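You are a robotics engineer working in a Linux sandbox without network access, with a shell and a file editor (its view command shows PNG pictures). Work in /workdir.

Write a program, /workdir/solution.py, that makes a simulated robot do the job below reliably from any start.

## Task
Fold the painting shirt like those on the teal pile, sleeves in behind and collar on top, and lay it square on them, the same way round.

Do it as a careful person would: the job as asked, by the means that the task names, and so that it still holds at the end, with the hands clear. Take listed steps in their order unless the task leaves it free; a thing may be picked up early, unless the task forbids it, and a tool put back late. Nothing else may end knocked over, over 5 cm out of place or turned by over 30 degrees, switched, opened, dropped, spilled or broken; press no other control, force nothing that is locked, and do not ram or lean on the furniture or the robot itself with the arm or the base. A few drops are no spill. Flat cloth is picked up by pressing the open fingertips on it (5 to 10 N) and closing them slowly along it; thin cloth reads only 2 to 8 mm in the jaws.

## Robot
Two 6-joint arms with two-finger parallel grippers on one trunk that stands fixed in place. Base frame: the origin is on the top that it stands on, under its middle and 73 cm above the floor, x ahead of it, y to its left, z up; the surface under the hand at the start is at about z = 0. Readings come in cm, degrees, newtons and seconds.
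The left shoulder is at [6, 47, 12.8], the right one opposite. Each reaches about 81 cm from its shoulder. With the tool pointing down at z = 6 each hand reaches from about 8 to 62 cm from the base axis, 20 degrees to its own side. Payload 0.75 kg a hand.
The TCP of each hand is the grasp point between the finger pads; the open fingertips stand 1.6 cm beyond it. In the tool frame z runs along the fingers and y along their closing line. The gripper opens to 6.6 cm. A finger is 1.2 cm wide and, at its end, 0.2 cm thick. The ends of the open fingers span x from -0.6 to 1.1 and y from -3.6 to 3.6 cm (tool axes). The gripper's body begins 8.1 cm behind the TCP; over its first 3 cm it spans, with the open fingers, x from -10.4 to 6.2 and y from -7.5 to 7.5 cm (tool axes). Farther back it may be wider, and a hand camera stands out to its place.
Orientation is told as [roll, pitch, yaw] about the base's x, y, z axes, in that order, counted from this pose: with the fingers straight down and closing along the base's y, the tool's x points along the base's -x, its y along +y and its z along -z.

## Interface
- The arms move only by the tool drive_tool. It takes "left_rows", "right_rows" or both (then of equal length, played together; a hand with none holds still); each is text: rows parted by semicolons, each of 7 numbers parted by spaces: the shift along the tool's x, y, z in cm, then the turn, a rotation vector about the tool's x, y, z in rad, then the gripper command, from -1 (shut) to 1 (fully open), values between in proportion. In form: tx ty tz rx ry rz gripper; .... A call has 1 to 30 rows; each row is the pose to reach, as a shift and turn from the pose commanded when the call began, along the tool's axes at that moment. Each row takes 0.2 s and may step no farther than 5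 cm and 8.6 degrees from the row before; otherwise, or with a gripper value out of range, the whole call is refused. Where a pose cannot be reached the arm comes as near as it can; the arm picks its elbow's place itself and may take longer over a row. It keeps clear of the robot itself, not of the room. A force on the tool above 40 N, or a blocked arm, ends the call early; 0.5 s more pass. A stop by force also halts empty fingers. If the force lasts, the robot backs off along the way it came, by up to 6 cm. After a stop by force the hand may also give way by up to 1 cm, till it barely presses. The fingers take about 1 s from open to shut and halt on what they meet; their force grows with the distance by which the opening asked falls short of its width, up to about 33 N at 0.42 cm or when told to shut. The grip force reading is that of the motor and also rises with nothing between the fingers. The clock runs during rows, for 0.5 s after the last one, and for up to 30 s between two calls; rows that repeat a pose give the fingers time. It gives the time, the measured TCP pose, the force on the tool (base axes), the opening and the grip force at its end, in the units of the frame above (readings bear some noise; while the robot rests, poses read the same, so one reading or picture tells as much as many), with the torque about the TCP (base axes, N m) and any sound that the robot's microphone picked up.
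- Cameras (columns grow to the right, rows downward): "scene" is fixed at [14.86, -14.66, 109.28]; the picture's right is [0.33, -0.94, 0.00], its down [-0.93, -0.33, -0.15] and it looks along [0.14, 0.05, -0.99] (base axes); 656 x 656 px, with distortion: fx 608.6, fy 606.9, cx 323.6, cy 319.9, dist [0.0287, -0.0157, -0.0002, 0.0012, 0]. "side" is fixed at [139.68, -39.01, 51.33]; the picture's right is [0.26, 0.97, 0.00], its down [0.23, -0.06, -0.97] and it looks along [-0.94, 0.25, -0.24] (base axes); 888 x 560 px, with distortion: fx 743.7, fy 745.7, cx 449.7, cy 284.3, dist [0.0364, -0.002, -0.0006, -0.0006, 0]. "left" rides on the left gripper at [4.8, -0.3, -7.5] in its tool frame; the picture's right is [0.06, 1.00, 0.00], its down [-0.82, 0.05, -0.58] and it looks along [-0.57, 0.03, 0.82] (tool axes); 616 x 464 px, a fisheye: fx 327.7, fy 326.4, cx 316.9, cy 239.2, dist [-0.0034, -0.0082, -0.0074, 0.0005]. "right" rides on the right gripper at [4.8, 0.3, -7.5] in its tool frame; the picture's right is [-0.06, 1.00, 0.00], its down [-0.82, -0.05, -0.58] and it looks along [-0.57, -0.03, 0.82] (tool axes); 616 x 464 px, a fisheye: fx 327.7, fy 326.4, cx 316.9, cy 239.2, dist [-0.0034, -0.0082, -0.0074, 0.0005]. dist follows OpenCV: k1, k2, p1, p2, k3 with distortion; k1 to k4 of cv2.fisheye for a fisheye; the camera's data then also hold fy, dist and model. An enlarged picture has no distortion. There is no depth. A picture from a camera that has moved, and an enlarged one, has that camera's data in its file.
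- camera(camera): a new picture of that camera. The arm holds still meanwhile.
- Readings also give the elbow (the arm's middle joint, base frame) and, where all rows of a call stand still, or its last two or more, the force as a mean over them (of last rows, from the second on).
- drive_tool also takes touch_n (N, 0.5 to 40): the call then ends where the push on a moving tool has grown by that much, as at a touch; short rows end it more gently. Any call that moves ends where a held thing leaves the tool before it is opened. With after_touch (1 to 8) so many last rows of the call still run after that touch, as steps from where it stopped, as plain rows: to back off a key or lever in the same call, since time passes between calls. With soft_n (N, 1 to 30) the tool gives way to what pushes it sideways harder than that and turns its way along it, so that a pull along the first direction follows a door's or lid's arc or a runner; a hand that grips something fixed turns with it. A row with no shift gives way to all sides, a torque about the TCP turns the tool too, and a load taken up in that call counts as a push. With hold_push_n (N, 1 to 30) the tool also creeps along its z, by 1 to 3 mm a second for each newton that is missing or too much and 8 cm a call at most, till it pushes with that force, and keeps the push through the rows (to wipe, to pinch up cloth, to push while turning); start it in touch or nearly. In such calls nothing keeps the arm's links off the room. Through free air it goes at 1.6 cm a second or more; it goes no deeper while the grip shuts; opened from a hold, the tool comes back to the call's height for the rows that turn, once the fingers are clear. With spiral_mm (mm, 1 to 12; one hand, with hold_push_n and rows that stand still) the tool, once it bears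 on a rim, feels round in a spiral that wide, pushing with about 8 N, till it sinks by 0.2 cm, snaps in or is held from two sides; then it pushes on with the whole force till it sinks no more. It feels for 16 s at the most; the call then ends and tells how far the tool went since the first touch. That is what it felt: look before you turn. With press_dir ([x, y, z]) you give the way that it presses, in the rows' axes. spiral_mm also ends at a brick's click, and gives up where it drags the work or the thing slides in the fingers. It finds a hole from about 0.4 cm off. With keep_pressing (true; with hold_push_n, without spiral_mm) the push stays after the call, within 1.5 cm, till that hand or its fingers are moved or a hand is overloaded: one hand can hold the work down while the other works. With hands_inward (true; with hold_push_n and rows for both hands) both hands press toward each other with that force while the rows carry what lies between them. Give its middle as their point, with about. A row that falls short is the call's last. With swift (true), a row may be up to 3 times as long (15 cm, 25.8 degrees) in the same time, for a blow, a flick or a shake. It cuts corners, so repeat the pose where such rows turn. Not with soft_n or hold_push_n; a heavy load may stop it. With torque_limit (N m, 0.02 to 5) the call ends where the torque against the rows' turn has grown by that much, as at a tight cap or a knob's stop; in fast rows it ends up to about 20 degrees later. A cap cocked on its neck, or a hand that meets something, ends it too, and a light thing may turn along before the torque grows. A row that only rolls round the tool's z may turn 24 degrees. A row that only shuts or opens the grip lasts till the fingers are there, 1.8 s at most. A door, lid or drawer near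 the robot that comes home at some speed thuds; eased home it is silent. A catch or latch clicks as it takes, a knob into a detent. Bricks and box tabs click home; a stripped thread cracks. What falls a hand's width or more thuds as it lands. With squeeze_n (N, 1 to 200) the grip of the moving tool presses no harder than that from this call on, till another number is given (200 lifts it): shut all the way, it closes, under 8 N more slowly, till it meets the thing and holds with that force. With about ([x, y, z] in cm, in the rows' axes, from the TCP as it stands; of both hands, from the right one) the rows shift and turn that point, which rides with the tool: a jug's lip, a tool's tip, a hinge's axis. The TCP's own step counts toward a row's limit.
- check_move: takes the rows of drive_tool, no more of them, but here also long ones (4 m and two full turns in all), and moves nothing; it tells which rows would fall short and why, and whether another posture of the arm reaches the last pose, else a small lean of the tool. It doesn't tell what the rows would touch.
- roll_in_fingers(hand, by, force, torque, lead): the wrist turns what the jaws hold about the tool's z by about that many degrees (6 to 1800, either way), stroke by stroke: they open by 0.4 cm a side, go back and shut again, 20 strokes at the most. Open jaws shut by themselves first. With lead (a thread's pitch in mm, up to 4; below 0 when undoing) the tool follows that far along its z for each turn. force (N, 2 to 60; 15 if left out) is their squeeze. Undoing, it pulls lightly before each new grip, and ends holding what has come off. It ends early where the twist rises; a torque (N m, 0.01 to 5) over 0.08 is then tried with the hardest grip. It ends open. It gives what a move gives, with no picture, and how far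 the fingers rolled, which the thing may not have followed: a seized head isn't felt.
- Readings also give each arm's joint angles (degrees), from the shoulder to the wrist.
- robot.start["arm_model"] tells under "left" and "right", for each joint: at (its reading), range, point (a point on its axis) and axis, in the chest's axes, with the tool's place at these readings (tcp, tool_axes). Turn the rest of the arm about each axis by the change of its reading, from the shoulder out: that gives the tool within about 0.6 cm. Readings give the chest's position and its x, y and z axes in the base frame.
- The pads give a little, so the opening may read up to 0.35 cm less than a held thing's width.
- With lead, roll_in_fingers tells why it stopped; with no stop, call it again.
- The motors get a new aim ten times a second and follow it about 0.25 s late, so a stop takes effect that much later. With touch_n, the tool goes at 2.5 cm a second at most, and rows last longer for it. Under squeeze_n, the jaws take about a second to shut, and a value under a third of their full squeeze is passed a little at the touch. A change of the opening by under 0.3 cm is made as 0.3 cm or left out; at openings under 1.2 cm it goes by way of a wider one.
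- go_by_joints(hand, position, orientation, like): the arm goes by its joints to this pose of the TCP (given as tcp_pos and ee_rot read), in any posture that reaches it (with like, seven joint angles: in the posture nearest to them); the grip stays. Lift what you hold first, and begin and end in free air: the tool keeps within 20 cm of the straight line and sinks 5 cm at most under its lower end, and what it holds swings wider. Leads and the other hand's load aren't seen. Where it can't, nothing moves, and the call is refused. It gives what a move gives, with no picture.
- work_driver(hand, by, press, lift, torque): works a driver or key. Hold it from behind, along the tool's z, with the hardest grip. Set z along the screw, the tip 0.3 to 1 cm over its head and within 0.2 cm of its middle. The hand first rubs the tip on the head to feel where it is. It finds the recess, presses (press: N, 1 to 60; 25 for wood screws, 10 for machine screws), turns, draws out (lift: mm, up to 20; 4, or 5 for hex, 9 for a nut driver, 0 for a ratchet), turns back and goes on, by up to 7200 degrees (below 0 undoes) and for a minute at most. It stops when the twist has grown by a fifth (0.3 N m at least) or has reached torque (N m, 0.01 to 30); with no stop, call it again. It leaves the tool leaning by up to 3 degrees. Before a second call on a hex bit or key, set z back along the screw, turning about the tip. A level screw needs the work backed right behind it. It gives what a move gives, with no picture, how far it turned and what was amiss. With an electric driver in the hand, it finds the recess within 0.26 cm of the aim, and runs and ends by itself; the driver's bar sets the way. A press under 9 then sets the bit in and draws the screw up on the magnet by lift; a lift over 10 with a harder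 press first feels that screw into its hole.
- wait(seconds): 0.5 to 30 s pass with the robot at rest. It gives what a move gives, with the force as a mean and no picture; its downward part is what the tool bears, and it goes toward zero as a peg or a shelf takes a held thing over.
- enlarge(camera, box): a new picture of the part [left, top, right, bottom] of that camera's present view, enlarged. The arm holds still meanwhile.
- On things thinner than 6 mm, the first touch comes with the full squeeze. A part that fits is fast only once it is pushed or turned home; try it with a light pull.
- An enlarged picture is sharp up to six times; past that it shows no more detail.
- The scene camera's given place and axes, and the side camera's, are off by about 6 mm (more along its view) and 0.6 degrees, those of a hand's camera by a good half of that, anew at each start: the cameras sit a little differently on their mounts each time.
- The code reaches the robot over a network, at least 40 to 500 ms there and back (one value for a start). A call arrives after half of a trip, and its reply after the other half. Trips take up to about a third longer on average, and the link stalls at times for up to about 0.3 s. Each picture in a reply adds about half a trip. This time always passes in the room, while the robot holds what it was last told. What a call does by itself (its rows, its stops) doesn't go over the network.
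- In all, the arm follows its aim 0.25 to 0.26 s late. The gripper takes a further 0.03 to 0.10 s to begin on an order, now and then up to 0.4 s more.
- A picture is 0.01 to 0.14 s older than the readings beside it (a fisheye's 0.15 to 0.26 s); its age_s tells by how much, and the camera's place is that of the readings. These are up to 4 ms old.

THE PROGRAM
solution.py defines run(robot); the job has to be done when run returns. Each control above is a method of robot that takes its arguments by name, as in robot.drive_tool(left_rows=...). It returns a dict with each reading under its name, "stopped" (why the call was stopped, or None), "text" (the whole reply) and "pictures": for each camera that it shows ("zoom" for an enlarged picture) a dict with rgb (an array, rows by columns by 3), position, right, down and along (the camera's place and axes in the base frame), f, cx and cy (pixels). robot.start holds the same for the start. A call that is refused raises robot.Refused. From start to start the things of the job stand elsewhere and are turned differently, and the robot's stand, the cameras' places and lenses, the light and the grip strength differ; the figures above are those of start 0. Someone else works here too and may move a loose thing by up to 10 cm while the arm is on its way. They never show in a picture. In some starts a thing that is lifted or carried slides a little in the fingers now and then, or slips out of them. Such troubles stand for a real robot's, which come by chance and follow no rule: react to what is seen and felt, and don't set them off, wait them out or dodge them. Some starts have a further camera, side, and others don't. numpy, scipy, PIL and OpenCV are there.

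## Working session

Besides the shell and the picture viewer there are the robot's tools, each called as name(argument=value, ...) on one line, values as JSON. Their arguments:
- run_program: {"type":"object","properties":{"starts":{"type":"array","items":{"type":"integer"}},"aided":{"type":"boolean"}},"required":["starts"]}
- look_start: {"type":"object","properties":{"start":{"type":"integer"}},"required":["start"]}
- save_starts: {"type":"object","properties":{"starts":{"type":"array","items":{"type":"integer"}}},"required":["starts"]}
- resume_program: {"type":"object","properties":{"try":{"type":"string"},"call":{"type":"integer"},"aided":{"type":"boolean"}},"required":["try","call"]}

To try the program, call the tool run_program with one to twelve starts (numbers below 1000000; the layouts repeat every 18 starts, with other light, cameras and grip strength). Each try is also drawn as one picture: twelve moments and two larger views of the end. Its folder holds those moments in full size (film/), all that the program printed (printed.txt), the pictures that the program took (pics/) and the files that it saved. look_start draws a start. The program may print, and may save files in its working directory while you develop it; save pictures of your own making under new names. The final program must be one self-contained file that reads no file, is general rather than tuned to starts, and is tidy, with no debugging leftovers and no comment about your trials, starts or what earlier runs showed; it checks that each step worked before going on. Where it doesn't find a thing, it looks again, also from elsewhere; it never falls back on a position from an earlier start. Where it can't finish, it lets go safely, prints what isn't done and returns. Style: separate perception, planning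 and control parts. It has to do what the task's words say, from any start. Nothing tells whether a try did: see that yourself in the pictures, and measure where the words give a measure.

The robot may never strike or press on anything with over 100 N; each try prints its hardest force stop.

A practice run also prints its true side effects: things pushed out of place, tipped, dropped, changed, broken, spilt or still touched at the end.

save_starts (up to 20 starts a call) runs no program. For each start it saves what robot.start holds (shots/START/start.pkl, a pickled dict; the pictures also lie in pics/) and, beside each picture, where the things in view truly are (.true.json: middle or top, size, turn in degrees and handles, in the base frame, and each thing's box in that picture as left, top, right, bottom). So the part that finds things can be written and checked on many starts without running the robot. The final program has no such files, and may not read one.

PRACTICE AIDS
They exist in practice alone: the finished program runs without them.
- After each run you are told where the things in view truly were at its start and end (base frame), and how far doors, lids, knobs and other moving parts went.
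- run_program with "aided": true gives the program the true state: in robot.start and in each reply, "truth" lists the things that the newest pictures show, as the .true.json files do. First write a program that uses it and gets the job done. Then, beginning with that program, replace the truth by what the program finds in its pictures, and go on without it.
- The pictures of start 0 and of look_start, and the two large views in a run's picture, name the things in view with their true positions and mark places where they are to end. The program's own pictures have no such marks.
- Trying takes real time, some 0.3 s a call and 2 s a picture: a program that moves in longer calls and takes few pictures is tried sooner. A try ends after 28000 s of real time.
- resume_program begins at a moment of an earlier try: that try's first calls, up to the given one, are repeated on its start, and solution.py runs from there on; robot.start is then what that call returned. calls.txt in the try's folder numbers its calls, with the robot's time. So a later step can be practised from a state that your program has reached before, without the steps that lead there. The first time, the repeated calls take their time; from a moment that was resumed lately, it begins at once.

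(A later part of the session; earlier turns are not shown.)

```bash
cd /workdir; cat dev/s4_plan.py
```

```text
# ---------------------------------------------------------------------------
# Planning: sliding the pile
# ---------------------------------------------------------------------------

PUSH_LEANS = (20.0, 28.0, 15.0, 35.0)
PUSH_TILT = 6.0
PUSH_HEIGHT = 1.1
PUSH_RUN_UP = 2.5
MOST_SLANT = 5.0
FRICTION_RADIUS = 8.6
DOCK_FARTHEST = 41.5
AXLE = 6.0
ROBOT_FEET = ((np.zeros(2), 4.5), *((SHOULDER[hand][:2], 11.5) for hand in HANDS))


@dataclass(frozen=True)
class Push:
    """An arc along which two fingertips can slide the pile without losing it; way is counted from its heading."""
    start: Place
    way: float
    length: float
    turn: float

    @classmethod
    def between(cls, start, end):
        chord, turn = end.origin - start.origin, wrapped(end.heading - start.heading)
        return cls(start, bearing(chord) - start.heading - turn / 2,
                   max(np.linalg.norm(chord) / np.sinc(turn / 360.0), 1e-3), turn)

    def place(self, share=1.0):
        turn = share * self.turn
        chord = share * self.length * np.sinc(turn / 360.0) * direction(self.start.heading + self.way + turn / 2)
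        return Place(self.start.origin + chord, self.start.heading + turn)

    def first_part(self):
        """As much of the push as can be made without a look."""
        share = 1.0 if self.length < 32.0 else 1.0 - 20.0 / self.length
        return Push(self.start, self.way, share * self.length, share * self.turn)

    @property
    def slant(self):
        return wrapped(self.way, 90.0)

    @property
    def face(self):
        """Half the depth and half the width of the pile as seen by the fingers."""
        return PILE_HALF if round((self.way - self.slant) / 90.0) % 2 == 0 else PILE_HALF[::-1]

    @property
    def contact(self):
        """Where the line of the needed force meets the pushed side, to the left of its middle."""
        return -np.radians(self.turn) / self.length * FRICTION_RADIUS ** 2

    @property
    def cost(self):
        """Pushes on the rounded fold or on the collar end tend to shift the shirts against each other."""
        end = {0: 10.0, 2: 30.0}.get(round((self.way - self.slant) / 90.0) % 4, 0.0)
        return 15.0 + self.length + 0.3 * self.slant ** 2 + 0.15 * self.contact ** 2 + end

    def fingers(self, share, back=0.0):
        """The point between the fingertips, and the way they push."""
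        place, limit = self.place(share), self.face[1] - 5.2
        facing = Place(place.origin, place.heading + self.way - self.slant)
        return facing.point(-self.face[0] - 0.8 - back, np.clip(self.contact, -limit, limit)), facing.heading

    def stages(self, run_up=PUSH_RUN_UP):
        return [(0.0, run_up)] + [(share, 0.0) for share in np.linspace(0, 1, 7)] + [(1.0, PUSH_RUN_UP)]

    def steady(self):
        return abs(self.slant) < MOST_SLANT and abs(self.contact) < self.face[1] - 4.0

    def pusher(self):
        """The hand and the lean with which the whole push is within reach, or None."""
        stages = [self.fingers(share, back) for share, back in self.stages()[::2]]
        for lean in PUSH_LEANS:
            for hand in HANDS:
                if all(within_reach(hand, at_height(tip, PUSH_HEIGHT), pointing(push_lean(lean, way)[None]))[0]
                       and (lean < 25.0 or motor_leads(hand, tip, way)) for tip, way in stages):
                    return hand, lean
        return None

    def path(self, run_up):
        hand, lean = self.pusher()
        stages = [self.fingers(share, back) for share, back in self.stages(run_up)]
        tip, middle = stages[4]
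        yaw = middle if all(motor_leads(hand, *stage) for stage in stages[::2]) else middle + 180.0
        natural = bearing(outward(hand, tip))
        yaw = natural + wrapped(yaw - natural)
        return hand, [hand_pose(hand, at_height(tip, PUSH_HEIGHT), yaw + way - middle, push_lean(lean, way))
                      for tip, way in stages]

    def clear(self, bounds, cloth):
        for share, back in self.stages():
            place, (tip, _) = self.place(share), self.fingers(share, back)
            if np.any(place.origin > np.maximum(bounds, self.start.origin + 0.01)):
                return False
            if any(outside(place, PILE_HALF, foot) < min(radius + 1.0, outside(self.start, PILE_HALF, foot) - 0.3)
                   for foot, radius in ROBOT_FEET):
                return False
            if len(cloth) and (np.linalg.norm(cloth - tip, axis=1).min() < 5.0
                               or (share > 0.3 and outside(place, PILE_HALF, cloth).min() < 1.0)):
                return False
        return self.pusher() is not None


def push_lean(lean, way):
    """The fingertips lead, so that they meet the lowest shirt alone; the one nearer the table's edge is kept higher."""
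    across = direction(way - 90.0)
    return lean * direction(way) + PUSH_TILT * across[0] * across


def motor_leads(hand, tip, way):
    """Whether the wrist rolls far enough to turn the gripper's motor that way, where a lean lifts it."""
    return abs(wrapped(way - bearing(outward(hand, tip)))) < WRIST_ROLL - 5.0


def plan_pushes(start, goals, bounds, cloth=(), most=3):
    """The cheapest few pushes that take the pile to one of the goals (place, cost), or None.

    bounds limits the x and y of its middle, so that it stays on the table; cloth holds points to keep off.
    """
    origins, headings = np.array([goal.origin for goal, _ in goals]), np.array([goal.heading for goal, _ in goals])
    fringe = [(0.0, [])]
    for count in range(most):
        options = []
        for cost, pushes in fringe:
            place = pushes[-1].place() if pushes else start
            slants = bearing((origins - place.origin).T) - (headings + place.heading) / 2
            for goal, extra in (goals[k] for k in np.flatnonzero(np.abs(wrapped(slants, 90.0)) < MOST_SLANT)):
                last = Push.between(place, goal)
                if last.steady():
                    options.append((cost + last.cost + extra, pushes + [last]))
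        for _, pushes in sorted(options, key=lambda option: option[0]):
            if all(push.clear(bounds, cloth) for push in pushes[::-1]):
                return pushes
        lengths = np.arange(3.0, 30.0, 1.5 + 2.5 * count)
        fringe = [(cost + push.cost, pushes + [push])
                  for cost, pushes in fringe if not pushes or pushes[-1].clear(bounds, cloth)
                  for way in (0.0, 90.0, 180.0, 270.0) for bend in np.linspace(-4.2, 4.2, 15 - 8 * min(count, 1))
                  for length in lengths
                  for push in [Push(pushes[-1].place() if pushes else start, way, length, bend * length)]
                  if push.steady() and count + 1 < most]
    return None


def docked(pile, packet, spare=0.0):
    """Whether the pile lies ahead of the packet so that this one can be pinched and drawn onto it."""
    corners = pile.local(packet.place.points(packet.half * [[1.0, 0.7], [1.0, -0.7]]))
    reach = np.linalg.norm(pile.point(8.8, -6.5) - SHOULDER["right"][:2])
    return (4.2 + spare < -PILE_HALF[0] - corners[:, 0].max() < 16.0 - spare
            and abs(corners[:, 1].mean()) < 5.5 - 2.0 * spare and abs(wrapped(pile.heading - packet.place.heading)) < 20.0
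            and pile.origin[0] < DOCK_FARTHEST + 2.0 - spare and reach < 70.0 - 2.0 * spare)


def dock_goals(packet):
    axle, heading = packet.place.point(-AXLE), packet.place.heading
    goals = [(Place(axle + (AXLE + packet.half[0] + gap + PILE_HALF[0]) * direction(heading + swing), heading + swing + skew),
              0.6 * abs(swing + skew + 4.0) + abs(skew + 4.0) + 1.5 * abs(gap - 6.5))
             for gap in (6.0, 7.0, 8.5) for swing in np.arange(-12.0, 13.0, 4.0) for skew in (-7.0, -4.0, 0.0)]
    return [(place, cost + 3.0 * max(place.origin[0] - DOCK_FARTHEST + 2.5, 0.0))
            for place, cost in goals if docked(place, packet, 1.2) and place.origin[0] < DOCK_FARTHEST]


def goals_near(place, shift=1.5, turn=7.0):
    return [(Place(place.origin + [x * shift, y * shift], place.heading + k * turn), 4.0 * (abs(x) + abs(y) + abs(k)))
            for x in (-1, 0, 1) for y in (-1, 0, 1) for k in (-1, 0, 1)]


# ---------------------------------------------------------------------------
# Planning: pinches and the ways that the cloth is taken along
# ---------------------------------------------------------------------------

OTHER = {"left": "right", "right": "left"}
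LAY_REACH = 12.5
LAY_SLACK = 1.0
CUFF_LINE = 9.8
HEM_GRIP = 40.0
HEM_LINE = 10.5
HEM_STROKE = 1.5
HALF_FOLD_LINE = 24.4
COLLAR_SLANT = 25.0
COLLAR_INSIDE = (3.6, 2.8)
COLLAR_RAISE = 11.0
COLLAR_ARC = 0.42
COLLAR_WIDEN = 0.3
TOWED = Place(np.array([12.0, -17.5]), 30.0)
TOW_LAG = 12.0
CLIMB_LAG = np.array([0.5, 0.2])
CLIMB_WIDEN = 0.5

# The hands' x, z, forward lean and slack: the hem swings out and is drawn back over the table, face down.
LIFT = ((36.0, 20.0, 0.0, 0.0), (40.0, 38.0, 10.0, 0.0), (44.0, 46.0, 25.0, 0.0))
SWING = ((52.0, 41.0, 50.0, 0.0), (56.0, 39.0, 85.0, 0.0), (56.0, 35.0, 80.0, 0.0), (46.0, 31.0, 80.0, 0.0),
         (36.0, 20.0, 65.0, 0.0))
LANDING = ((28.0, 11.0, 35.0, 0.0), (24.0, 7.5, 20.0, 0.4), (20.5, 3.5, 10.0, 0.9), (18.5, 1.3, 5.0, 1.0),
           (13.3, 1.0, 0.0, 0.0))

# Where the point between the hands is, and how far they have turned about it.
HALF_TURN = ((35.0, 4.0, 42.0, 50.0), (31.0, 8.0, 34.0, 105.0), (31.0, 5.0, 12.0, 105.0), (31.0, -3.0, 1.5, 105.0))

# How far the grips have yet to go, and their height. Held high, the packet hardly drags at the pile's top shirt.
CLIMB = ((22.0, 8.5), (14.0, 12.5), (5.9, 12.5), (3.7, 10.0), (2.1, 7.8), (0.0, 5.5))


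@dataclass
class Pinch:
    """A pinch of an edge: one fingertip stays on the cloth at spot, and the other sweeps the edge toward it."""
    pose: Pose
    spot: np.ndarray
    out: np.ndarray
    opening: float

    def tilted(self, angle):
        """The same pinch with the sweeping fingertip lower."""
        return Pinch(tool_pose(self.pose.tip, self.pose.yaw, self.pose.lean - angle * self.out),
                     self.spot, self.out, self.opening)


def edge_pinch(hand, edge, out, inside, opening, lean=(0.0, 0.0), near=None, z=0.0):
    out = unit(out)
    spot = np.asarray(edge, float) - inside * out
    middle = spot + out * opening / 2
    shut = hand_pose(hand, at_height(spot, z), jaw_yaw(hand, middle, out, near), lean, level=True)
    return Pinch(hand_pose(hand, at_height(middle, z), shut.yaw, shut.lean, level=True), spot, out, opening)


def lean_apart(hand, distance):
    """The lean that keeps two grippers clear of each other whose fingertips are so far apart."""
    return np.array([0.0, -SIDE[hand]]) * np.clip(2.6 * (26.5 - distance), 0.0, 32.0)


def pair_pinches(edges):
    """A pinch for each hand at the two edges (point, way out), the left hand's first."""
    apart = np.linalg.norm(edges[0][0] - edges[1][0]) - 2.0
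    return {hand: edge_pinch(hand, point, out, 2.7, 4.6, lean_apart(hand, apart), near=-75.0 * SIDE[hand])
            for hand, (point, out) in zip(HANDS, edges)}


def shoulder_pinches(neckline, reaches):
    """A pinch for each hand on the shoulders, so far along them, and where on the open shirt's edge that is."""
    reaches = {side: min(along, LAY_REACH) for side, along in reaches.items()}
    sides = sorted(reaches, key=lambda side: -neckline.shoulder(side, reaches[side])[0][1])
    return (pair_pinches([neckline.shoulder(side, reaches[side]) for side in sides]),
            {hand: resampled(HALF_SHIRT, [reaches[side]])[0] - [4.6, 0.5] for hand, side in zip(HANDS, sides)})


def tip_pinches(mask, skip):
    """Pinches of two tips that are far apart, passing over so many of the best pairs, and the hold between them."""
    tips = outer_tips(mask, np.zeros(2))
    pairs = sorted(((left, right) for left in tips for right in tips if left[0][1] > right[0][1] + 14.0),
                   key=lambda pair: -np.linalg.norm(pair[0][0] - pair[1][0]))
    pinches = first_feasible(pair_pinches, [(pair,) for pair in pairs[skip:] + pairs[:skip]])
    half = np.clip(np.linalg.norm(pinches["left"].spot - pinches["right"].spot) / 2, 7.0, 20.0)
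    return pinches, {hand: np.array([0.0, half]) for hand in HANDS}


def laying_line(pile):
    """The y along which the shirt is laid, so that its sleeve stays clear of the pile."""
    return np.clip(pile.points(PILE_HALF * [[-1, -1], [0, -1]])[:, 1].min() - 29.0, -3.0, 0.0)


def setting_down_paths(poses):
    """Lowers what hangs from these hands so that it is drawn out on the table."""
    start = 14.0 if len(poses) == 2 else -8.0
    return {hand: [hand_pose(hand, point, -90.0 * SIDE[hand]) for point in
                   ((38.0, SIDE[hand] * start, min(pose.tip[2], 36.0)), (24.0, SIDE[hand] * 15.0, 2.0))]
            for hand, pose in poses.items()}


def remedies(sprawl):
    """What may help a shirt that lies lengthwise, short of laying it anew; a hand stands for the sleeve on its side."""
    if area(sprawl.mask) < 1000.0:
        return []
    rumpled = max(sprawl.faults[name] for name in ("body", "wrinkles", "beyond")) > 1.0
    short = [hand for hand in sorted(HANDS, key=lambda hand: sprawl.reaches[SIDE[hand]])
             if sprawl.reaches[SIDE[hand]] < LAY_REACH or (not rumpled and sprawl.spread.tucked(SIDE[hand]) > MOST_TUCKED)]
    return short + ["brush"] * bool(short) + ["collar"] * bool(sprawl.faults["collar"] > 1.0 and not rumpled)


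def lay_paths(holds, middle, stages):
    """The stages as poses of the hands that hold the shoulders; a little slack lets the sleeves land outward."""
    apart = holds["left"][1] + holds["right"][1]
    most = np.clip((apart - 15.0) / 2, 0.0, 4.0 * LAY_SLACK)
    return {hand: [hand_pose(hand, [x + ahead * (z < 15.0), middle + SIDE[hand] * (out - most * slack), z], -90.0 * SIDE[hand],
                             lean_apart(hand, apart - 2 * most * slack) + [lean, 0.0])
                   for x, z, lean, slack in stages]
            for hand, (ahead, out) in holds.items()}


def half_turn_paths(holds):
    """Sets the shoulders down turned so far that each hand will next take the other one."""
    half = (holds["left"][1] + holds["right"][1]) / 2
    lean = max(np.linalg.norm(lean_apart("left", 2.0 * half)), 10.0)
    return {hand: [hand_pose(hand, at_height([x, y] + SIDE[hand] * half * direction(90.0 - turn), z),
                             -90.0 * SIDE[hand] - turn, -SIDE[hand] * lean * direction(90.0 - turn))
                   for x, y, z, turn in HALF_TURN] for hand in HANDS}


def drag_plan(tip, out, end, z=0.0):
    """The hand, the pinch and the path that drag the cloth by a tip to the given end."""
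    def by(hand):
        goal = np.array([end[0], SIDE[hand] * max(SIDE[hand] * end[1], -16.0)])
        if np.linalg.norm(tip - SHOULDER[hand][:2]) > (60.0 if hand == "right" else 68.0):
            raise Setback(f"the {hand} hand can't reach the shirt")
        pinch, way = edge_pinch(hand, tip, out, 3.0, 5.0, z=z), unit(goal - tip)
        yaw = pinch.pose.yaw + np.clip(wrapped(bearing(way) - bearing(out)), -60.0, 60.0)
        side = np.array([goal[0], tip[1] + 0.55 * (goal[1] - tip[1])])
        return hand, pinch, [hand_pose(hand, at_height(pinch.spot, z + 6.0), pinch.pose.yaw, pinch.pose.lean)] + [
            hand_pose(hand, at_height(point, up), yaw) for point, up in ((side, z + 7.0), (goal - 2.0 * way, 5.0), (goal, 1.5))]

    return first_feasible(by, [("right",), ("left",)])


def draw_apart_plan(mask, skip):
    """Drags a heap by a tip toward the side with more room, which brings out the shoulders."""
    side = -1.0 if GRID[mask][:, 1].mean() > -8.0 else 1.0
    tips = outer_tips(mask, np.array([0.1, 0.33 * side]))
    return first_feasible(drag_plan, [(tip, out, (28.0, 12.0 if side > 0 else np.clip(tip[1] - 20.0, -32.0, -19.0)))
                                      for tip, out in tips[skip:] + tips[:skip]])


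def shift_plan(mask, shift):
    """Drags the cloth by a leading tip so that it moves by about that much."""
    return first_feasible(drag_plan, [(tip, out, np.clip(tip + shift + 4.0 * unit(shift), (17.0, -32.0), (44.0, 22.0)))
                                      for tip, out in outer_tips(mask, 3.0 * unit(shift))])


def trailing_paths(place):
    """Both hands slide the body away from the collar, which draws out what is tucked under there."""
    return {hand: [hand_pose(hand, at_height(place.point(ahead, SIDE[hand] * 12.5), 0.3), -55.0 * SIDE[hand])
                   for ahead in np.arange(24.0, 33.1, 1.5)] for hand in HANDS}


def brush_paths(place):
    """Both hands stroke from the middle of the back outward, which turns out sleeves that lie on it."""
    return {hand: [hand_pose(hand, at_height(place.point(11.0, SIDE[hand] * out), 0.6), place.heading - 90.0 * SIDE[hand],
                             [0.0, -30.0 * SIDE[hand]] @ place.axes) for out in np.arange(5.5, 22.0, 1.0)]
            for hand in HANDS}


def working_place(own, aside):
    """Where the shirt should lie to have its own side folded: shifted toward the hand that has to reach across."""
    return Place(np.array([5.8, -SIDE[own] * aside]), 0.0)


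def folding_place(own):
    """Where the shirt is pulled by the side that is held; the second side's pull leaves the collar in the middle."""
    return working_place(own, 3.0) if own == "left" else Place(np.array([5.8, 0.0]), 4.0)


def slide_paths(spread, goal, folded):
    """Two fingertips pressed on the leading side, near its ends, take the shirt to the goal."""
    place = spread.place
    far = "left" if goal.point(25.0)[1] > place.point(25.0)[1] else "right"
    side = SIDE[far]
    out = -0.5 if side in folded else min(spread.side(side, 36.0), HEM[1]) - 2.2
    spots = {far: (36.0, side * out), OTHER[far]: (7.5, side * 7.2)}
    length = max(np.linalg.norm(goal.points(spot) - place.points(spot)) for spot in spots.values())
    stages = [Place(place.origin + share * (goal.origin - place.origin),
                    place.heading + share * (goal.heading - place.heading))
              for share in np.linspace(0.0, 1.0, 2 + int(length / 1.5))]
    paths = {}
    for hand, spot in spots.items():
        ends = [hand_pose(hand, at_height(end.points(spot), 0.3), bearing(outward(hand, goal.points(spot))))
                for end in (place, goal)]
        lean = max((end.lean for end in ends), key=np.linalg.norm)
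        paths[hand] = [hand_pose(hand, at_height(stage.points(spot), 0.3), ends[1].yaw, lean) for stage in stages]
    return paths


def first_feasible(plan, choices):
    """The plan for the first of the choices that the arms can carry out."""
    for choice in choices:
        try:
            return plan(*choice)
        except Setback:
            continue
    raise Setback("the cloth is out of reach")


def side_pinches(spread, own):
    """The own hand takes the cuff; the other reaches across for the side, near the hem."""
    side, place = SIDE[own], spread.place
    grip = min(HEM_GRIP, spread.hem(12.0 * side) - 2.4)

    def across(ahead, slant):
        edge = place.point(ahead, side * spread.side(side, ahead))
        return edge_pinch(OTHER[own], edge, direction(place.heading + side * slant), 2.4, 4.6, z=0.2)

    return {own: edge_pinch(own, place.points(spread.cuff(side)), [-0.1, side] @ place.axes, 2.2, 4.6),
            OTHER[own]: first_feasible(across, [(grip - short, slant) for short in (0.0, 3.0)
                                                for slant in (118.0, 130.0, 140.0)])}


def pull_paths(place, goal, grips):
    """Lifts what is held a little and pulls the shirt by it from place to goal."""
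    return {hand: [hand_pose(hand, at_height(where.points(place.local(grip.tip[:2])), 2.0), grip.yaw, grip.lean)
                   for where in (place, goal)] for hand, grip in grips.items()}


def side_fold_paths(place, own, grips):
    """Arcs that turn the side that is held over its fold line."""
    side, paths = SIDE[own], {}
    for hand, grip in grips.items():
        ahead, out = place.local(grip.tip[:2])
        line, rest, trail = (CUFF_LINE, 1.6, 22.0) if hand == own else (HEM_LINE, 2.0, 0.0)
        radius = side * out - line
        height = radius + 1.0 if hand != own else 0.9 * radius
        paths[hand] = [hand_pose(hand, at_height(place.point(ahead, side * (line + radius * np.cos(np.pi * share))),
                                                 height * np.sin(np.pi * share) + rest * share),
                                 grip.yaw, grip.lean + [0.0, -side * trail * share] @ place.axes)
                       for share in (0.2, 0.33, 0.5, 0.67, 0.8, 0.92, 1.0)]
    return paths


def collar_pinches(strip):
    """Pinches of the strip's two corners at the collar end, each through the body and the side that lies on it."""
    pinches = {}
    for hand in HANDS:
        side = SIDE[hand]
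        aside = side * (strip.side(side, 6.0) - COLLAR_INSIDE[1])
        spot = strip.place.point(strip.top(aside) + COLLAR_INSIDE[0], aside)
        yaw = strip.place.heading - side * (90.0 + COLLAR_SLANT)
        pinches[hand] = edge_pinch(hand, spot, direction(yaw - 90.0 * side), 0.0, 5.2, 26.0 * direction(yaw), near=yaw)
    return pinches


def raising_paths(grips):
    """Lifts the collar, which draws the hem back from the table's edge."""
    return {hand: [hand_pose(hand, grip.tip + [0.0, 0.0, share * COLLAR_RAISE], grip.yaw, grip.lean) for share in (0.3, 1.0)]
            for hand, grip in grips.items()}


def half_fold_paths(strip, grips, drawn_back):
    """Arcs that take the collar past the hem; the jaws end as the mirror image of how they began."""
    paths = {}
    for hand, grip in grips.items():
        (ahead, out), side = strip.place.local(grip.tip[:2]), SIDE[hand]
        span, paths[hand] = 2.0 * (HALF_FOLD_LINE - ahead), []
        for share in (0.2, 0.35, 0.5, 0.65, 0.8, 0.92, 1.0):
            tip = strip.place.point(ahead - drawn_back + span * share, out + side * COLLAR_WIDEN * share)
            height = 2.3 * share + COLLAR_ARC * span * max(np.sin(np.pi * share), 0.0) ** 0.8
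            yaw = grip.yaw + 2.0 * COLLAR_SLANT * side * share
            paths[hand].append(hand_pose(hand, at_height(tip, height), yaw, 30.0 * direction(yaw)))
    return paths


def towed(packet):
    place = packet.place
    return np.all(np.less(Place(place.point(-AXLE), place.heading).differs(TOWED), (7.0, 15.0))) and dock_goals(packet)


def tow_pinch(packet):
    place = packet.place
    return edge_pinch("right", place.point(packet.half[0]), direction(place.heading), 2.6, 5.0,
                      near=wrapped(place.heading - 280.0) + 30.0).tilted(5.0)


def tow_path(packet, grip):
    """Takes the packet by its fold, like a cart by its shaft, round to the place behind the dock."""
    place, heading = packet.place, wrapped(packet.place.heading - 280.0) + 280.0
    start = place.point(-AXLE)
    corner = place.point(-AXLE + np.clip(start[0] - 31.0, 0.0, 16.0))
    course = heading + wrapped(bearing(TOWED.origin - corner) - heading, 180.0)
    if np.linalg.norm(TOWED.origin - corner) < 5.0:
        course = heading
    final = TOWED.heading + 360.0 + np.clip(0.3 * (TOWED.heading + 360.0 - course), -TOW_LAG, TOW_LAG)
    shaft = place.local(grip.tip[:2]) + [AXLE, 0.0]
    stops = [(start, heading)]
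    for axle, first, last in ((corner, heading, course), (TOWED.origin, course, final)):
        stops += [(axle, way) for way in np.linspace(first, last, 2 + int(abs(last - first) / 10))]
    return [hand_pose("right", at_height(Place(axle, way).points(shaft), 1.8), grip.yaw + way - heading)
            for axle, way in stops], direction(final)


def surface(pile, point):
    """How high the table or the pile is under the point."""
    return PILE_TOP * np.clip(1.0 - outside(pile, PILE_HALF, point) / 4.0, 0.0, 1.0)


def corner_pinches(packet, pile):
    """Pinches near both ends of the fold; the left jaws close askew, so that their wrist can lean away from the robot."""
    place, pinches = packet.place, {}
    for hand, way, lean in (("left", np.clip(12.0, place.heading - 25.0, place.heading), 20.0), ("right", place.heading, -28.0)):
        edge = place.point(packet.half[0], SIDE[hand] * (packet.half[1] - 2.8))
        pinches[hand] = edge_pinch(hand, edge, direction(way), 2.6, 5.0, lean * direction(way - 90.0) - 7.0 * direction(way),
                                   near=way - 90.0, z=surface(pile, edge))
    return pinches


def climb_paths(packet, grips, pile):
    """Up over the pile's collar end and down along it, till the packet's middle is over the pile's."""
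    to_go, paths = -pile.local(packet.place.origin)[0], {}
    for hand, grip in grips.items():
        ahead, aside = packet.place.local(grip.tip[:2]) + CLIMB_LAG
        yaw = grip.yaw + wrapped(pile.heading - packet.place.heading)
        paths[hand] = [hand_pose(hand, grip.tip + [0.0, 0.0, 1.8], grip.yaw, grip.lean)] + [
            hand_pose(hand, at_height(pile.point(ahead - short, aside + SIDE[hand] * CLIMB_WIDEN), z), yaw,
                      [0.0, -20.0 * SIDE[hand]] @ pile.axes) for short, z in CLIMB if short < max(to_go, 1.0)]
    return paths


def lowered(pose, pile):
    """Where to let go of the fold when the way onto the pile is broken off."""
    drop = max(pose.tip[2] - CLIMB[-1][1], 0.0)
    return pose.shifted(at_height(0.4 * drop * direction(pile.heading), -drop))


def pull_off_plan(packet, pile):
    """Drags the shirt off the pile by the right side of its collar end."""
    edge = packet.place.point(-packet.half[0] + 5.0, -packet.half[1])
    return drag_plan(edge, direction(packet.place.heading - 90.0), (28.0, -32.0), surface(pile, edge))


def viewing_pose(hand, target):
    """A pose from which the hand's camera looks down on the target past the fingers, widest along x if it can."""
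    choices = [(np.hypot(x, y) + 0.3 * turn - 1.6 * distance, -SIDE[hand] * (90.0 - turn), (x, y), distance)
               for x in range(-36, 37, 9) for y in range(-36, 37, 9) for turn in (0, 30, 60, 90)
               for distance in (54.0, 46.0, 38.0)]
    for _, yaw, lean, distance in sorted(choices):
        axes = tool_pose([0, 0, 0], yaw, lean).axes
        sight = axes @ [-np.sin(np.radians(8.0)), 0.0, np.cos(np.radians(8.0))]
        tip = at_height(target, 0.0) - distance * sight + axes @ [-4.8, 0.0, 7.5 + FINGERTIP]
        if tip[0] > 14.0 and abs(tip[1]) < 58.0 and within_reach(hand, tip + [-1.0, 0.0, 0.5], axes[None, :, 2])[0]:
            return tool_pose(tip, yaw, lean)
    return None
```

```bash
cd /workdir; grep -n "def feel_table" -A22 dev_055/s3_control.py; grep -n "def push" -A22 dev_055/s5_job.py; cat dev/exp.py; cat dev/dbg.py
```

```text
308:    def feel_table(self, hand, pose):
309-        """The height at which the readings have the fingertips when these touch the table, or None if it isn't there."""
310-        self.hover({hand: pose}, 1.8 - pose.tip[2])
311-        self.press({hand: [(self.aim[hand], FULL_OPENING)] * 9}, 3.0)
312-        height = self.pose(hand).tip[2]
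313-        self.move({hand: pose.shifted([0, 0, 11.0])})
314-        return height if -0.3 < height < 1.5 else None
315-
316-    def holds(self, hand):
317-        return self.jaws[hand] == 0.0 and 0.07 < self.opening(hand) < 2.0
318-
319-    def check_grips(self, hands):
320-        for hand in hands:
321-            if not self.holds(hand):
322-                raise Setback(f"the cloth has slipped out of the {hand} hand")
323-
324-    def release(self, strokes, opening=2.2, rise=8.0):
325-        """Opens the jaws, strokes the pinched edge flat along the given shifts and lifts the hands."""
326-        self.set_jaws(strokes, opening, 2)
327-        self.follow({hand: [hand_pose(hand, self.aim[hand].tip + at_height(stroke, up), self.aim[hand].yaw,
328-                                      self.aim[hand].lean) for up in (0.3, rise)]
329-                     for hand, stroke in strokes.items()}, step=2.0)
330-
359:    def push(self, push):
360-        """Pushes the lowest shirt of the pile, with the fingertips just clear of the table."""
361-        hand, path = push.path()
362-        table = self.arms.feel_table(hand, path[0])
363-        if table is not None:
364-            path = [pose.shifted([0, 0, table + PUSH_CLEARANCE - PUSH_HEIGHT]) for pose in path]
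365-        self.arms.hover({hand: path[0]}, 0.0)
366-        self.arms.follow({hand: path[1:]}, step=1.2)
367-        self.arms.move({hand: path[-1].shifted([0, 0, 11.0])})
368-
369-    def slide_pile(self, goals, arrived, find, cloth=()):
370-        """Pushes the pile till it has arrived; find tells where it is, given where it should be."""
371-        bounds = np.maximum([DOCK_FARTHEST, 42.0], self.home.origin + 1.5)
372-        for _ in range(10):
373-            if arrived(self.bench.pile):
374-                return
375-            pushes = plan_pushes(self.bench.pile, goals, bounds, cloth)
376-            if pushes is None:
377-                raise Setback("there is no way to slide the pile")
378-            push = pushes[0].first_part()
379-            try:
380-                self.push(push)
381-                self.bench.pile = find(push.place()) or push.place()
def experiment(robot):
    s=START(robot); g=globals()
    g['CLIMB']=[((22,7.5),(14,10.),(3.7,10.),(2.1,7.8),(0,5.5)),CLIMB,((22,10.),(14,15.),(8.4,15.),(5.9,12.5),(3.7,10.),(2.1,7.8),(0,5.5))][s%3]
    def check(self,faults,what):
        n=max(faults,key=faults.get); LOG('CHECK',what,FD(faults))
        if faults[n]>(1.0 if 'side' in what else 1.3 if 'on the pile' not in what else 3): raise Setback(f"{what} ({n})")
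    Bench.check=check
    def climb(self,paths):
        n=len(paths['left']); side='side' in self.eyes.robot.start['pictures']
        for a,b in ((0,3),(3,n-3),(n-3,n-1)):
            if b>a:
                self.arms.follow({h:p[a:b] for h,p in paths.items()},step=2.0); self.eyes.glance(PILE_TOP); LOG('CLIMB',b,F(self.arms.pose('left').tip),TP(),REL())
                if side: self.eyes.picture('side')
        for h in HANDS:
            c=self.eyes.picture(h); pickle.dump(dict(cam=c,pile=(self.bench.pile.origin,self.bench.pile.heading),tip=self.arms.pose(h).tip,offset=self.arms.offset[h],truth=TP()),open('climb_%s.pkl'%h,'wb'))
        self.arms.arrive({h:p[-1:] for h,p in paths.items()},step=1.2)
    Stacker.climb=climb
    LOG('VARIANT',s,CLIMB); _run(robot)
# ---- dev only
import time, json, traceback, pickle
_LIMIT=3300; _T0 = time.time(); _S={'n':0,'im':None,'cams':[],'truth':{}}
def LOG(*a):
    with open('log.txt','a') as f: f.write(' '.join(map(str,a))+'\n')
def F(v,n=1): return str(np.round(np.asarray(v,float),n).tolist()).replace(' ','')
def FD(d): return ' '.join('%s %.2f'%kv for kv in d.items())
def PL(p): return 'None' if p is None else F([*p.origin,p.heading])
def after(owner,name,fn,before=None):
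    g=globals(); f=g[name] if owner is None else getattr(owner,name)
    def w(*a,**k):
        if before: before(*a,**k)
        r=f(*a,**k); fn(r,*a,**k); return r
    if owner is None: g[name]=w
    else: setattr(owner,name,w)
def _drive(t,self,steps,push=None,**o):
    LOG('    drive #%d t%.1f n%d'%(_S['n'],self.reading['time'],len(next(iter(steps.values())))),o.get('hold_push_n',push or ''),*['%s tip%s err%s F%s o%.2f'%(h[0],F(self.pose(h).tip),F(self.pose(h).position-s[-1][0].position),F(self.reading[h+'_contact_force'],0),self.opening(h)) for h,s in steps.items()],self.reading['stopped'] and (self.reading['stopped']+' '.join(F(self.reading[h+'_joint angles'],0) for h in HANDS)) or '',*[l for l in self.reading['text'].splitlines() if 'out of reach' in l])
after(Arms,'drive',_drive)
after(Arms,'go',lambda r,s,h,p: s.reading['stopped'] and LOG('  GO stopped',h,F(p.tip),s.reading['stopped']))
def _ortho(cam,z):
    px=project(cam,lifted(GRID,z)); im=cv2.remap(np.ascontiguousarray(cam['rgb'][...,::-1]),px[...,0].astype('f4'),px[...,1].astype('f4'),cv2.INTER_LINEAR); im[~in_picture(cam,px)]=0; return im
_of=TopView.of.__func__
def _of2(cls,cam,z):
    im=_ortho(cam,z)
    if cam.get('model')=='fisheye': g=_S['im'].sum(2)==0; _S['im'][g]=im[g]
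    else: _S['im']=im; _S['name']='v%03d_%s.png'%(_S['n'],_S.get('step','')); _S['marks']=[]
    _save(); return _of(cls,cam,z)
TopView.of=classmethod(_of2)
def _save():
    im=cv2.resize(_S['im'],None,fx=2,fy=2)
    for P,c in _S['marks']:
        q=((np.atleast_2d(P)-CORNER)/CELL*2+0.5)[:,::-1].round().astype(np.int32)
        cv2.polylines(im,[q],False,c,1) if len(q)>1 else cv2.circle(im,tuple(int(v) for v in q[0]),2,c,-1)
    cv2.imwrite(_S['name'],im[::-1,::-1])
def MARK(P,c=(0,0,255)):
    if _S['im'] is not None: _S['marks'].append((np.asarray(P,float),c)); _save()
def RECT(p,h,c=(0,0,255)): MARK(p.points(h*np.array([[1,1],[1,-1],[-1,-1],[-1,1],[1,1]])),c)
def TP(): return [F([*t['centre'][:2],t['yaw']-90]) for k,t in sorted(_S['truth'].items()) if 'folded' in k]
def TS():
    t=_S['truth'].get('teal painting shirt'); return '' if not t else 'true mid%s corners%s neck%s top%s open%s'%(F(t['centre']),F(t['own_corners']),F(t['neck']),t['top_z'],t['lies_open'])
after(None,'mounting_error',lambda r,c,t,p: LOG('calib',len(t),F(r,2),'raw',F(p-project(c,t)),'res',F(p-project(adjusted(c,r),t))))
after(None,'matched',lambda r,c,v,z: LOG('  wrist shift',F(r['position']-c['position']),'turn %.1f'%np.degrees(np.arccos(min(1,np.dot(unit(r['along']),unit(c['along'])))))))
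after(Eyes,'stack',lambda r,*a,**k: (LOG('stack',PL(r),'true',TP()),r and RECT(r,PILE_HALF)))
after(Eyes,'shirt',lambda r,*a,**k: LOG('look #%d area %.0f'%(_S['n'],area(r[1])),TS()))
after(None,'find_neckline',lambda r,*a,**k: LOG('neck',PL(r.place),'%.2f'%r.misfit))
def _shift(r,cam,mask,around,z):
    LOG('  shift',F(r,2)); st=np.arange(7,-7,-0.07); near=np.stack(np.meshgrid(st,st,indexing='ij'),-1); px=project(cam,lifted(around+near,z))
    im=cv2.remap(np.ascontiguousarray(cam['rgb'][...,::-1]),px[...,0].astype('f4'),px[...,1].astype('f4'),cv2.INTER_LINEAR); im[~in_picture(cam,px)]//=2
    for d,c in ((0*r,(255,0,0)),(r,(0,0,255))):
        m=(sample(mask,around+near-d)>0.5).astype('u1'); im[cv2.dilate(m,np.ones((2,2),'u1'))>m]=c
    cv2.imwrite('w%03d_%s.png'%(_S['n'],_S.get('step','')),im)
after(None,'edge_shift',_shift)
after(None,'open_faults',lambda r,v,s: LOG('OPEN',FD(r)))
after(None,'fit_shirt',lambda r,v,m,h,f=(): (LOG('FIT',PL(r.place),'cuffs',F([r.cuff(1),r.cuff(-1)])),MARK(r.place.points(WHOLE_SHIRT),(0,200,255))))
def _edges(s): return ' '.join(F([s.side(d,a) for a in (5,10,16,22,28,34,40)]) for d in (1,-1))
after(None,'side_fold_faults',lambda r,s,d: LOG('SIDE',FD(r),_edges(s)))
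after(None,'strip_faults',lambda r,s: (LOG('STRIP',PL(s.place),FD(r),_edges(s)),MARK(s.place.points([(0,0),(42.9,0)]))))
after(None,'fit_packet',lambda p,v,m: p and (LOG('PACKET',PL(p.place),F(2*p.half),'flower',F(p.place.local(p.flower.origin)),FD(p.faults)),RECT(p.place,p.half,(255,0,255))))
after(Arms,'sweep',lambda *a,**k: None,lambda s,h,p: LOG('  table',h,'?',F(p[0].tip),F(p[0].lean,0)))
after(None,'pile_moved',lambda r,v,p: r and LOG('PILE MOVED?'))
after(None,'find_spread',lambda r,*a: r and LOG('SPREAD',PL(r.place)))
after(None,'shoulder_pinches',lambda r,n,re: LOG('REACHES',re[1],re[-1]))
after(Folder,'held_place',lambda r,s,g,f: LOG('HELD',PL(r),'goal',PL(g),TS()))
_print=print
def print(*a): LOG('PRINT',*a); _print(*a)
after(None,'plan_pushes',lambda r,*a,**k: LOG('pushes',r and ' | '.join('%s w%d s%d l%.0f t%.0f c%.1f ->%s'%(p.pusher()[0][0]+str(int(p.pusher()[1])),wrapped(p.way-p.slant),p.slant,p.length,p.turn,p.contact,PL(p.place())) for p in r)))
after(Arms,'take_hold',lambda g,s,h,p,**k: LOG('  pinched','%s%s want%s lean%s o%.2f'%(h[0],F(g.tip),F(p.spot),F(p.pose.lean,0),s.opening(h))))
after(None,'fit_box',lambda r,m,g: (LOG('box',PL(r.place),F(2*r.half),'out %.1f'%r.sticking_out,TP()),RECT(r.place,r.half)))
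after(Arms,'pinch',lambda *a,**k: None,lambda s,p,*a,**k: [MARK([q.spot,q.spot+q.out*q.opening],(255,0,0)) for q in p.values()])
def _step(C,n):
    def b(s,*a,**k): _S['step']=n; LOG('==',n,'#%d t%.0f real %.0f'%(_S['n'],s.arms.reading['time'],time.time()-_T0))
    after(C,n,lambda *a,**k: None,b)
for _c,_ns in ((Bench,'let_go'),(Spreader,'run seek_collar reposition lay_out turn_round'),(Folder,'fold_side fold_in_half'),(Stacker,'turn_packet dock_pile lay_on_pile')):
    for _n in _ns.split(): _step(_c,_n)
def _mv(n):
    def b(s,*a,**k): _S['step']=n if _S.get('step')!='fold_side' else 'fold_side'; LOG('--',n,'#%d t%.0f'%(_S['n'],s.reading['time']))
    after(Arms,n,lambda *a,**k: None,b)
_mv('slide'); _mv('stroke')
after(None,'half_fold_paths',lambda r,s,g,d: LOG('DRAWN %.1f len %.1f'%(d,s.length()),TS()))
after(None,'remedies',lambda r,s: LOG('remedies',r,s.reaches))
after(None,'followed',lambda r,p,v,pile: r and (LOG('ONPILE',F([*pile.local(r.place.origin),wrapped(r.place.heading-pile.heading)]),REL(),TP()),RECT(r.place,r.half,(255,0,255)),RECT(pile,PILE_HALF)))
def REL():
    t=_S['truth'].get('teal painting shirt'); p=_S['truth'].get('folded teal shirtTrue')
    if not t or not p: return ''
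    P=Place(np.array(p['centre'][:2]),p['yaw']-90); L=lambda q: F(P.local(np.array(q)[...,:2]))
    return 'REL mid%s hem%s cuffs%s neck%s top%s'%(L(t['centre']),L(t['own_corners'][:2]),L(t['own_corners'][2:]),L(t['neck']),t['top_z'])
def _above(s,name):
    s.arms.park(); h='left' if s.pile.origin[1]>8 else 'right'; s.arms.go(h,viewing_pose(h,s.pile.origin)); s.arms.set_jaws([h],6.6); c=s.eyes.picture(h); s.arms.park(); 'side' in s.eyes.robot.start['pictures'] and s.eyes.picture('side')
    _S['im']=_ortho(c,6.0); _S['name']='v%03d_%s.png'%(_S['n'],name); _S['marks']=[]; _save(); LOG(name,REL())
def _ret(s):
    if s.home is not None: _S['step']='return_pile'; LOG('== return_pile #%d real %.0f'%(_S['n'],time.time()-_T0))
    if s.on_pile: _above(s.bench,'laid')
after(Stacker,'return_pile',lambda r,s: s.on_pile and LOG('FINAL',REL(),PL(s.bench.pile),'home',PL(s.home)),_ret)
class Spy:
    def __init__(s,r): s._r=r; s.start=r.start; s.Refused=r.Refused
    def __getattr__(s,k):
        f=getattr(s._r,k)
        def g(**kw):
            if time.time()-_T0>_LIMIT: raise KeyboardInterrupt
            r=f(**kw); _S['n']+=1
            for t in r.get('truth') or []: _S['truth'][t['name']+(str(t['centre'][2]>2) if 'folded' in t['name'] else '')]=t
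            return r
        return g
_run=run
def run(robot):
    robot=Spy(robot)
    try: experiment(robot) if 'experiment' in globals() else _run(robot)
    except BaseException as e:
        LOG(traceback.format_exc()); print('EXC',repr(e)[:200])
    LOG('END #%d real %.0f'%(_S['n'],time.time()-_T0))
_FP={0: [14.86, -14.66, 109.28], 1: [-0.96, -0.22, 110.61], 2: [11.9, 16.52, 116.32], 3: [-7.65, 8.43, 136.4], 4: [-2.18, 5.75, 107.18], 5: [-3.74, 10.3, 106.59], 6: [16.48, 12.44, 114.14], 7: [8.49, 17.46, 88.36], 8: [-5.85, 14.39, 105.68], 9: [-8.29, -11.41, 103.61], 10: [-0.38, 0.68, 113.34], 11: [6.02, 8.12, 89.16], 12: [-3.02, 6.51, 105.41], 13: [-4.51, 3.42, 109.61], 14: [-7.17, 11.01, 144.82], 15: [6.53, 20.49, 88.11], 16: [-4.22, 19.62, 105.92], 17: [14.99, -0.91, 113.63], 18: [-6.52, -11.62, 109.51], 19: [5.85, 1.25, 111.35], 20: [-6.79, 11.32, 109.6], 21: [12.23, -2.82, 108.97], 22: [-3.24, 24.18, 90.94], 23: [-9.41, -8.35, 102.65], 24: [-1.09, 4.05, 108.2], 25: [10.16, -11.18, 109.63], 26: [-13.09, 15.18, 106.98], 27: [-0.36, 12.17, 104.15], 28: [11.0, 1.35, 116.41], 29: [2.25, 9.89, 87.77], 30: [-12.63, 5.23, 141.08], 31: [1.98, 4.24, 103.42], 32: [4.19, 2.8, 107.59], 33: [-10.32, -9.83, 101.18], 34: [6.39, 25.15, 106.98], 35: [-7.84, -8.87, 115.68], 36: [6.52, -0.04, 107.82], 37: [-0.8, -4.09, 104.1]}
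def START(robot):
    p=np.array(robot.start['pictures']['scene']['position'])
    k=min(_FP,key=lambda k:np.linalg.norm(p-_FP[k])); return k if np.linalg.norm(p-_FP[k])<0.02 else -1
```

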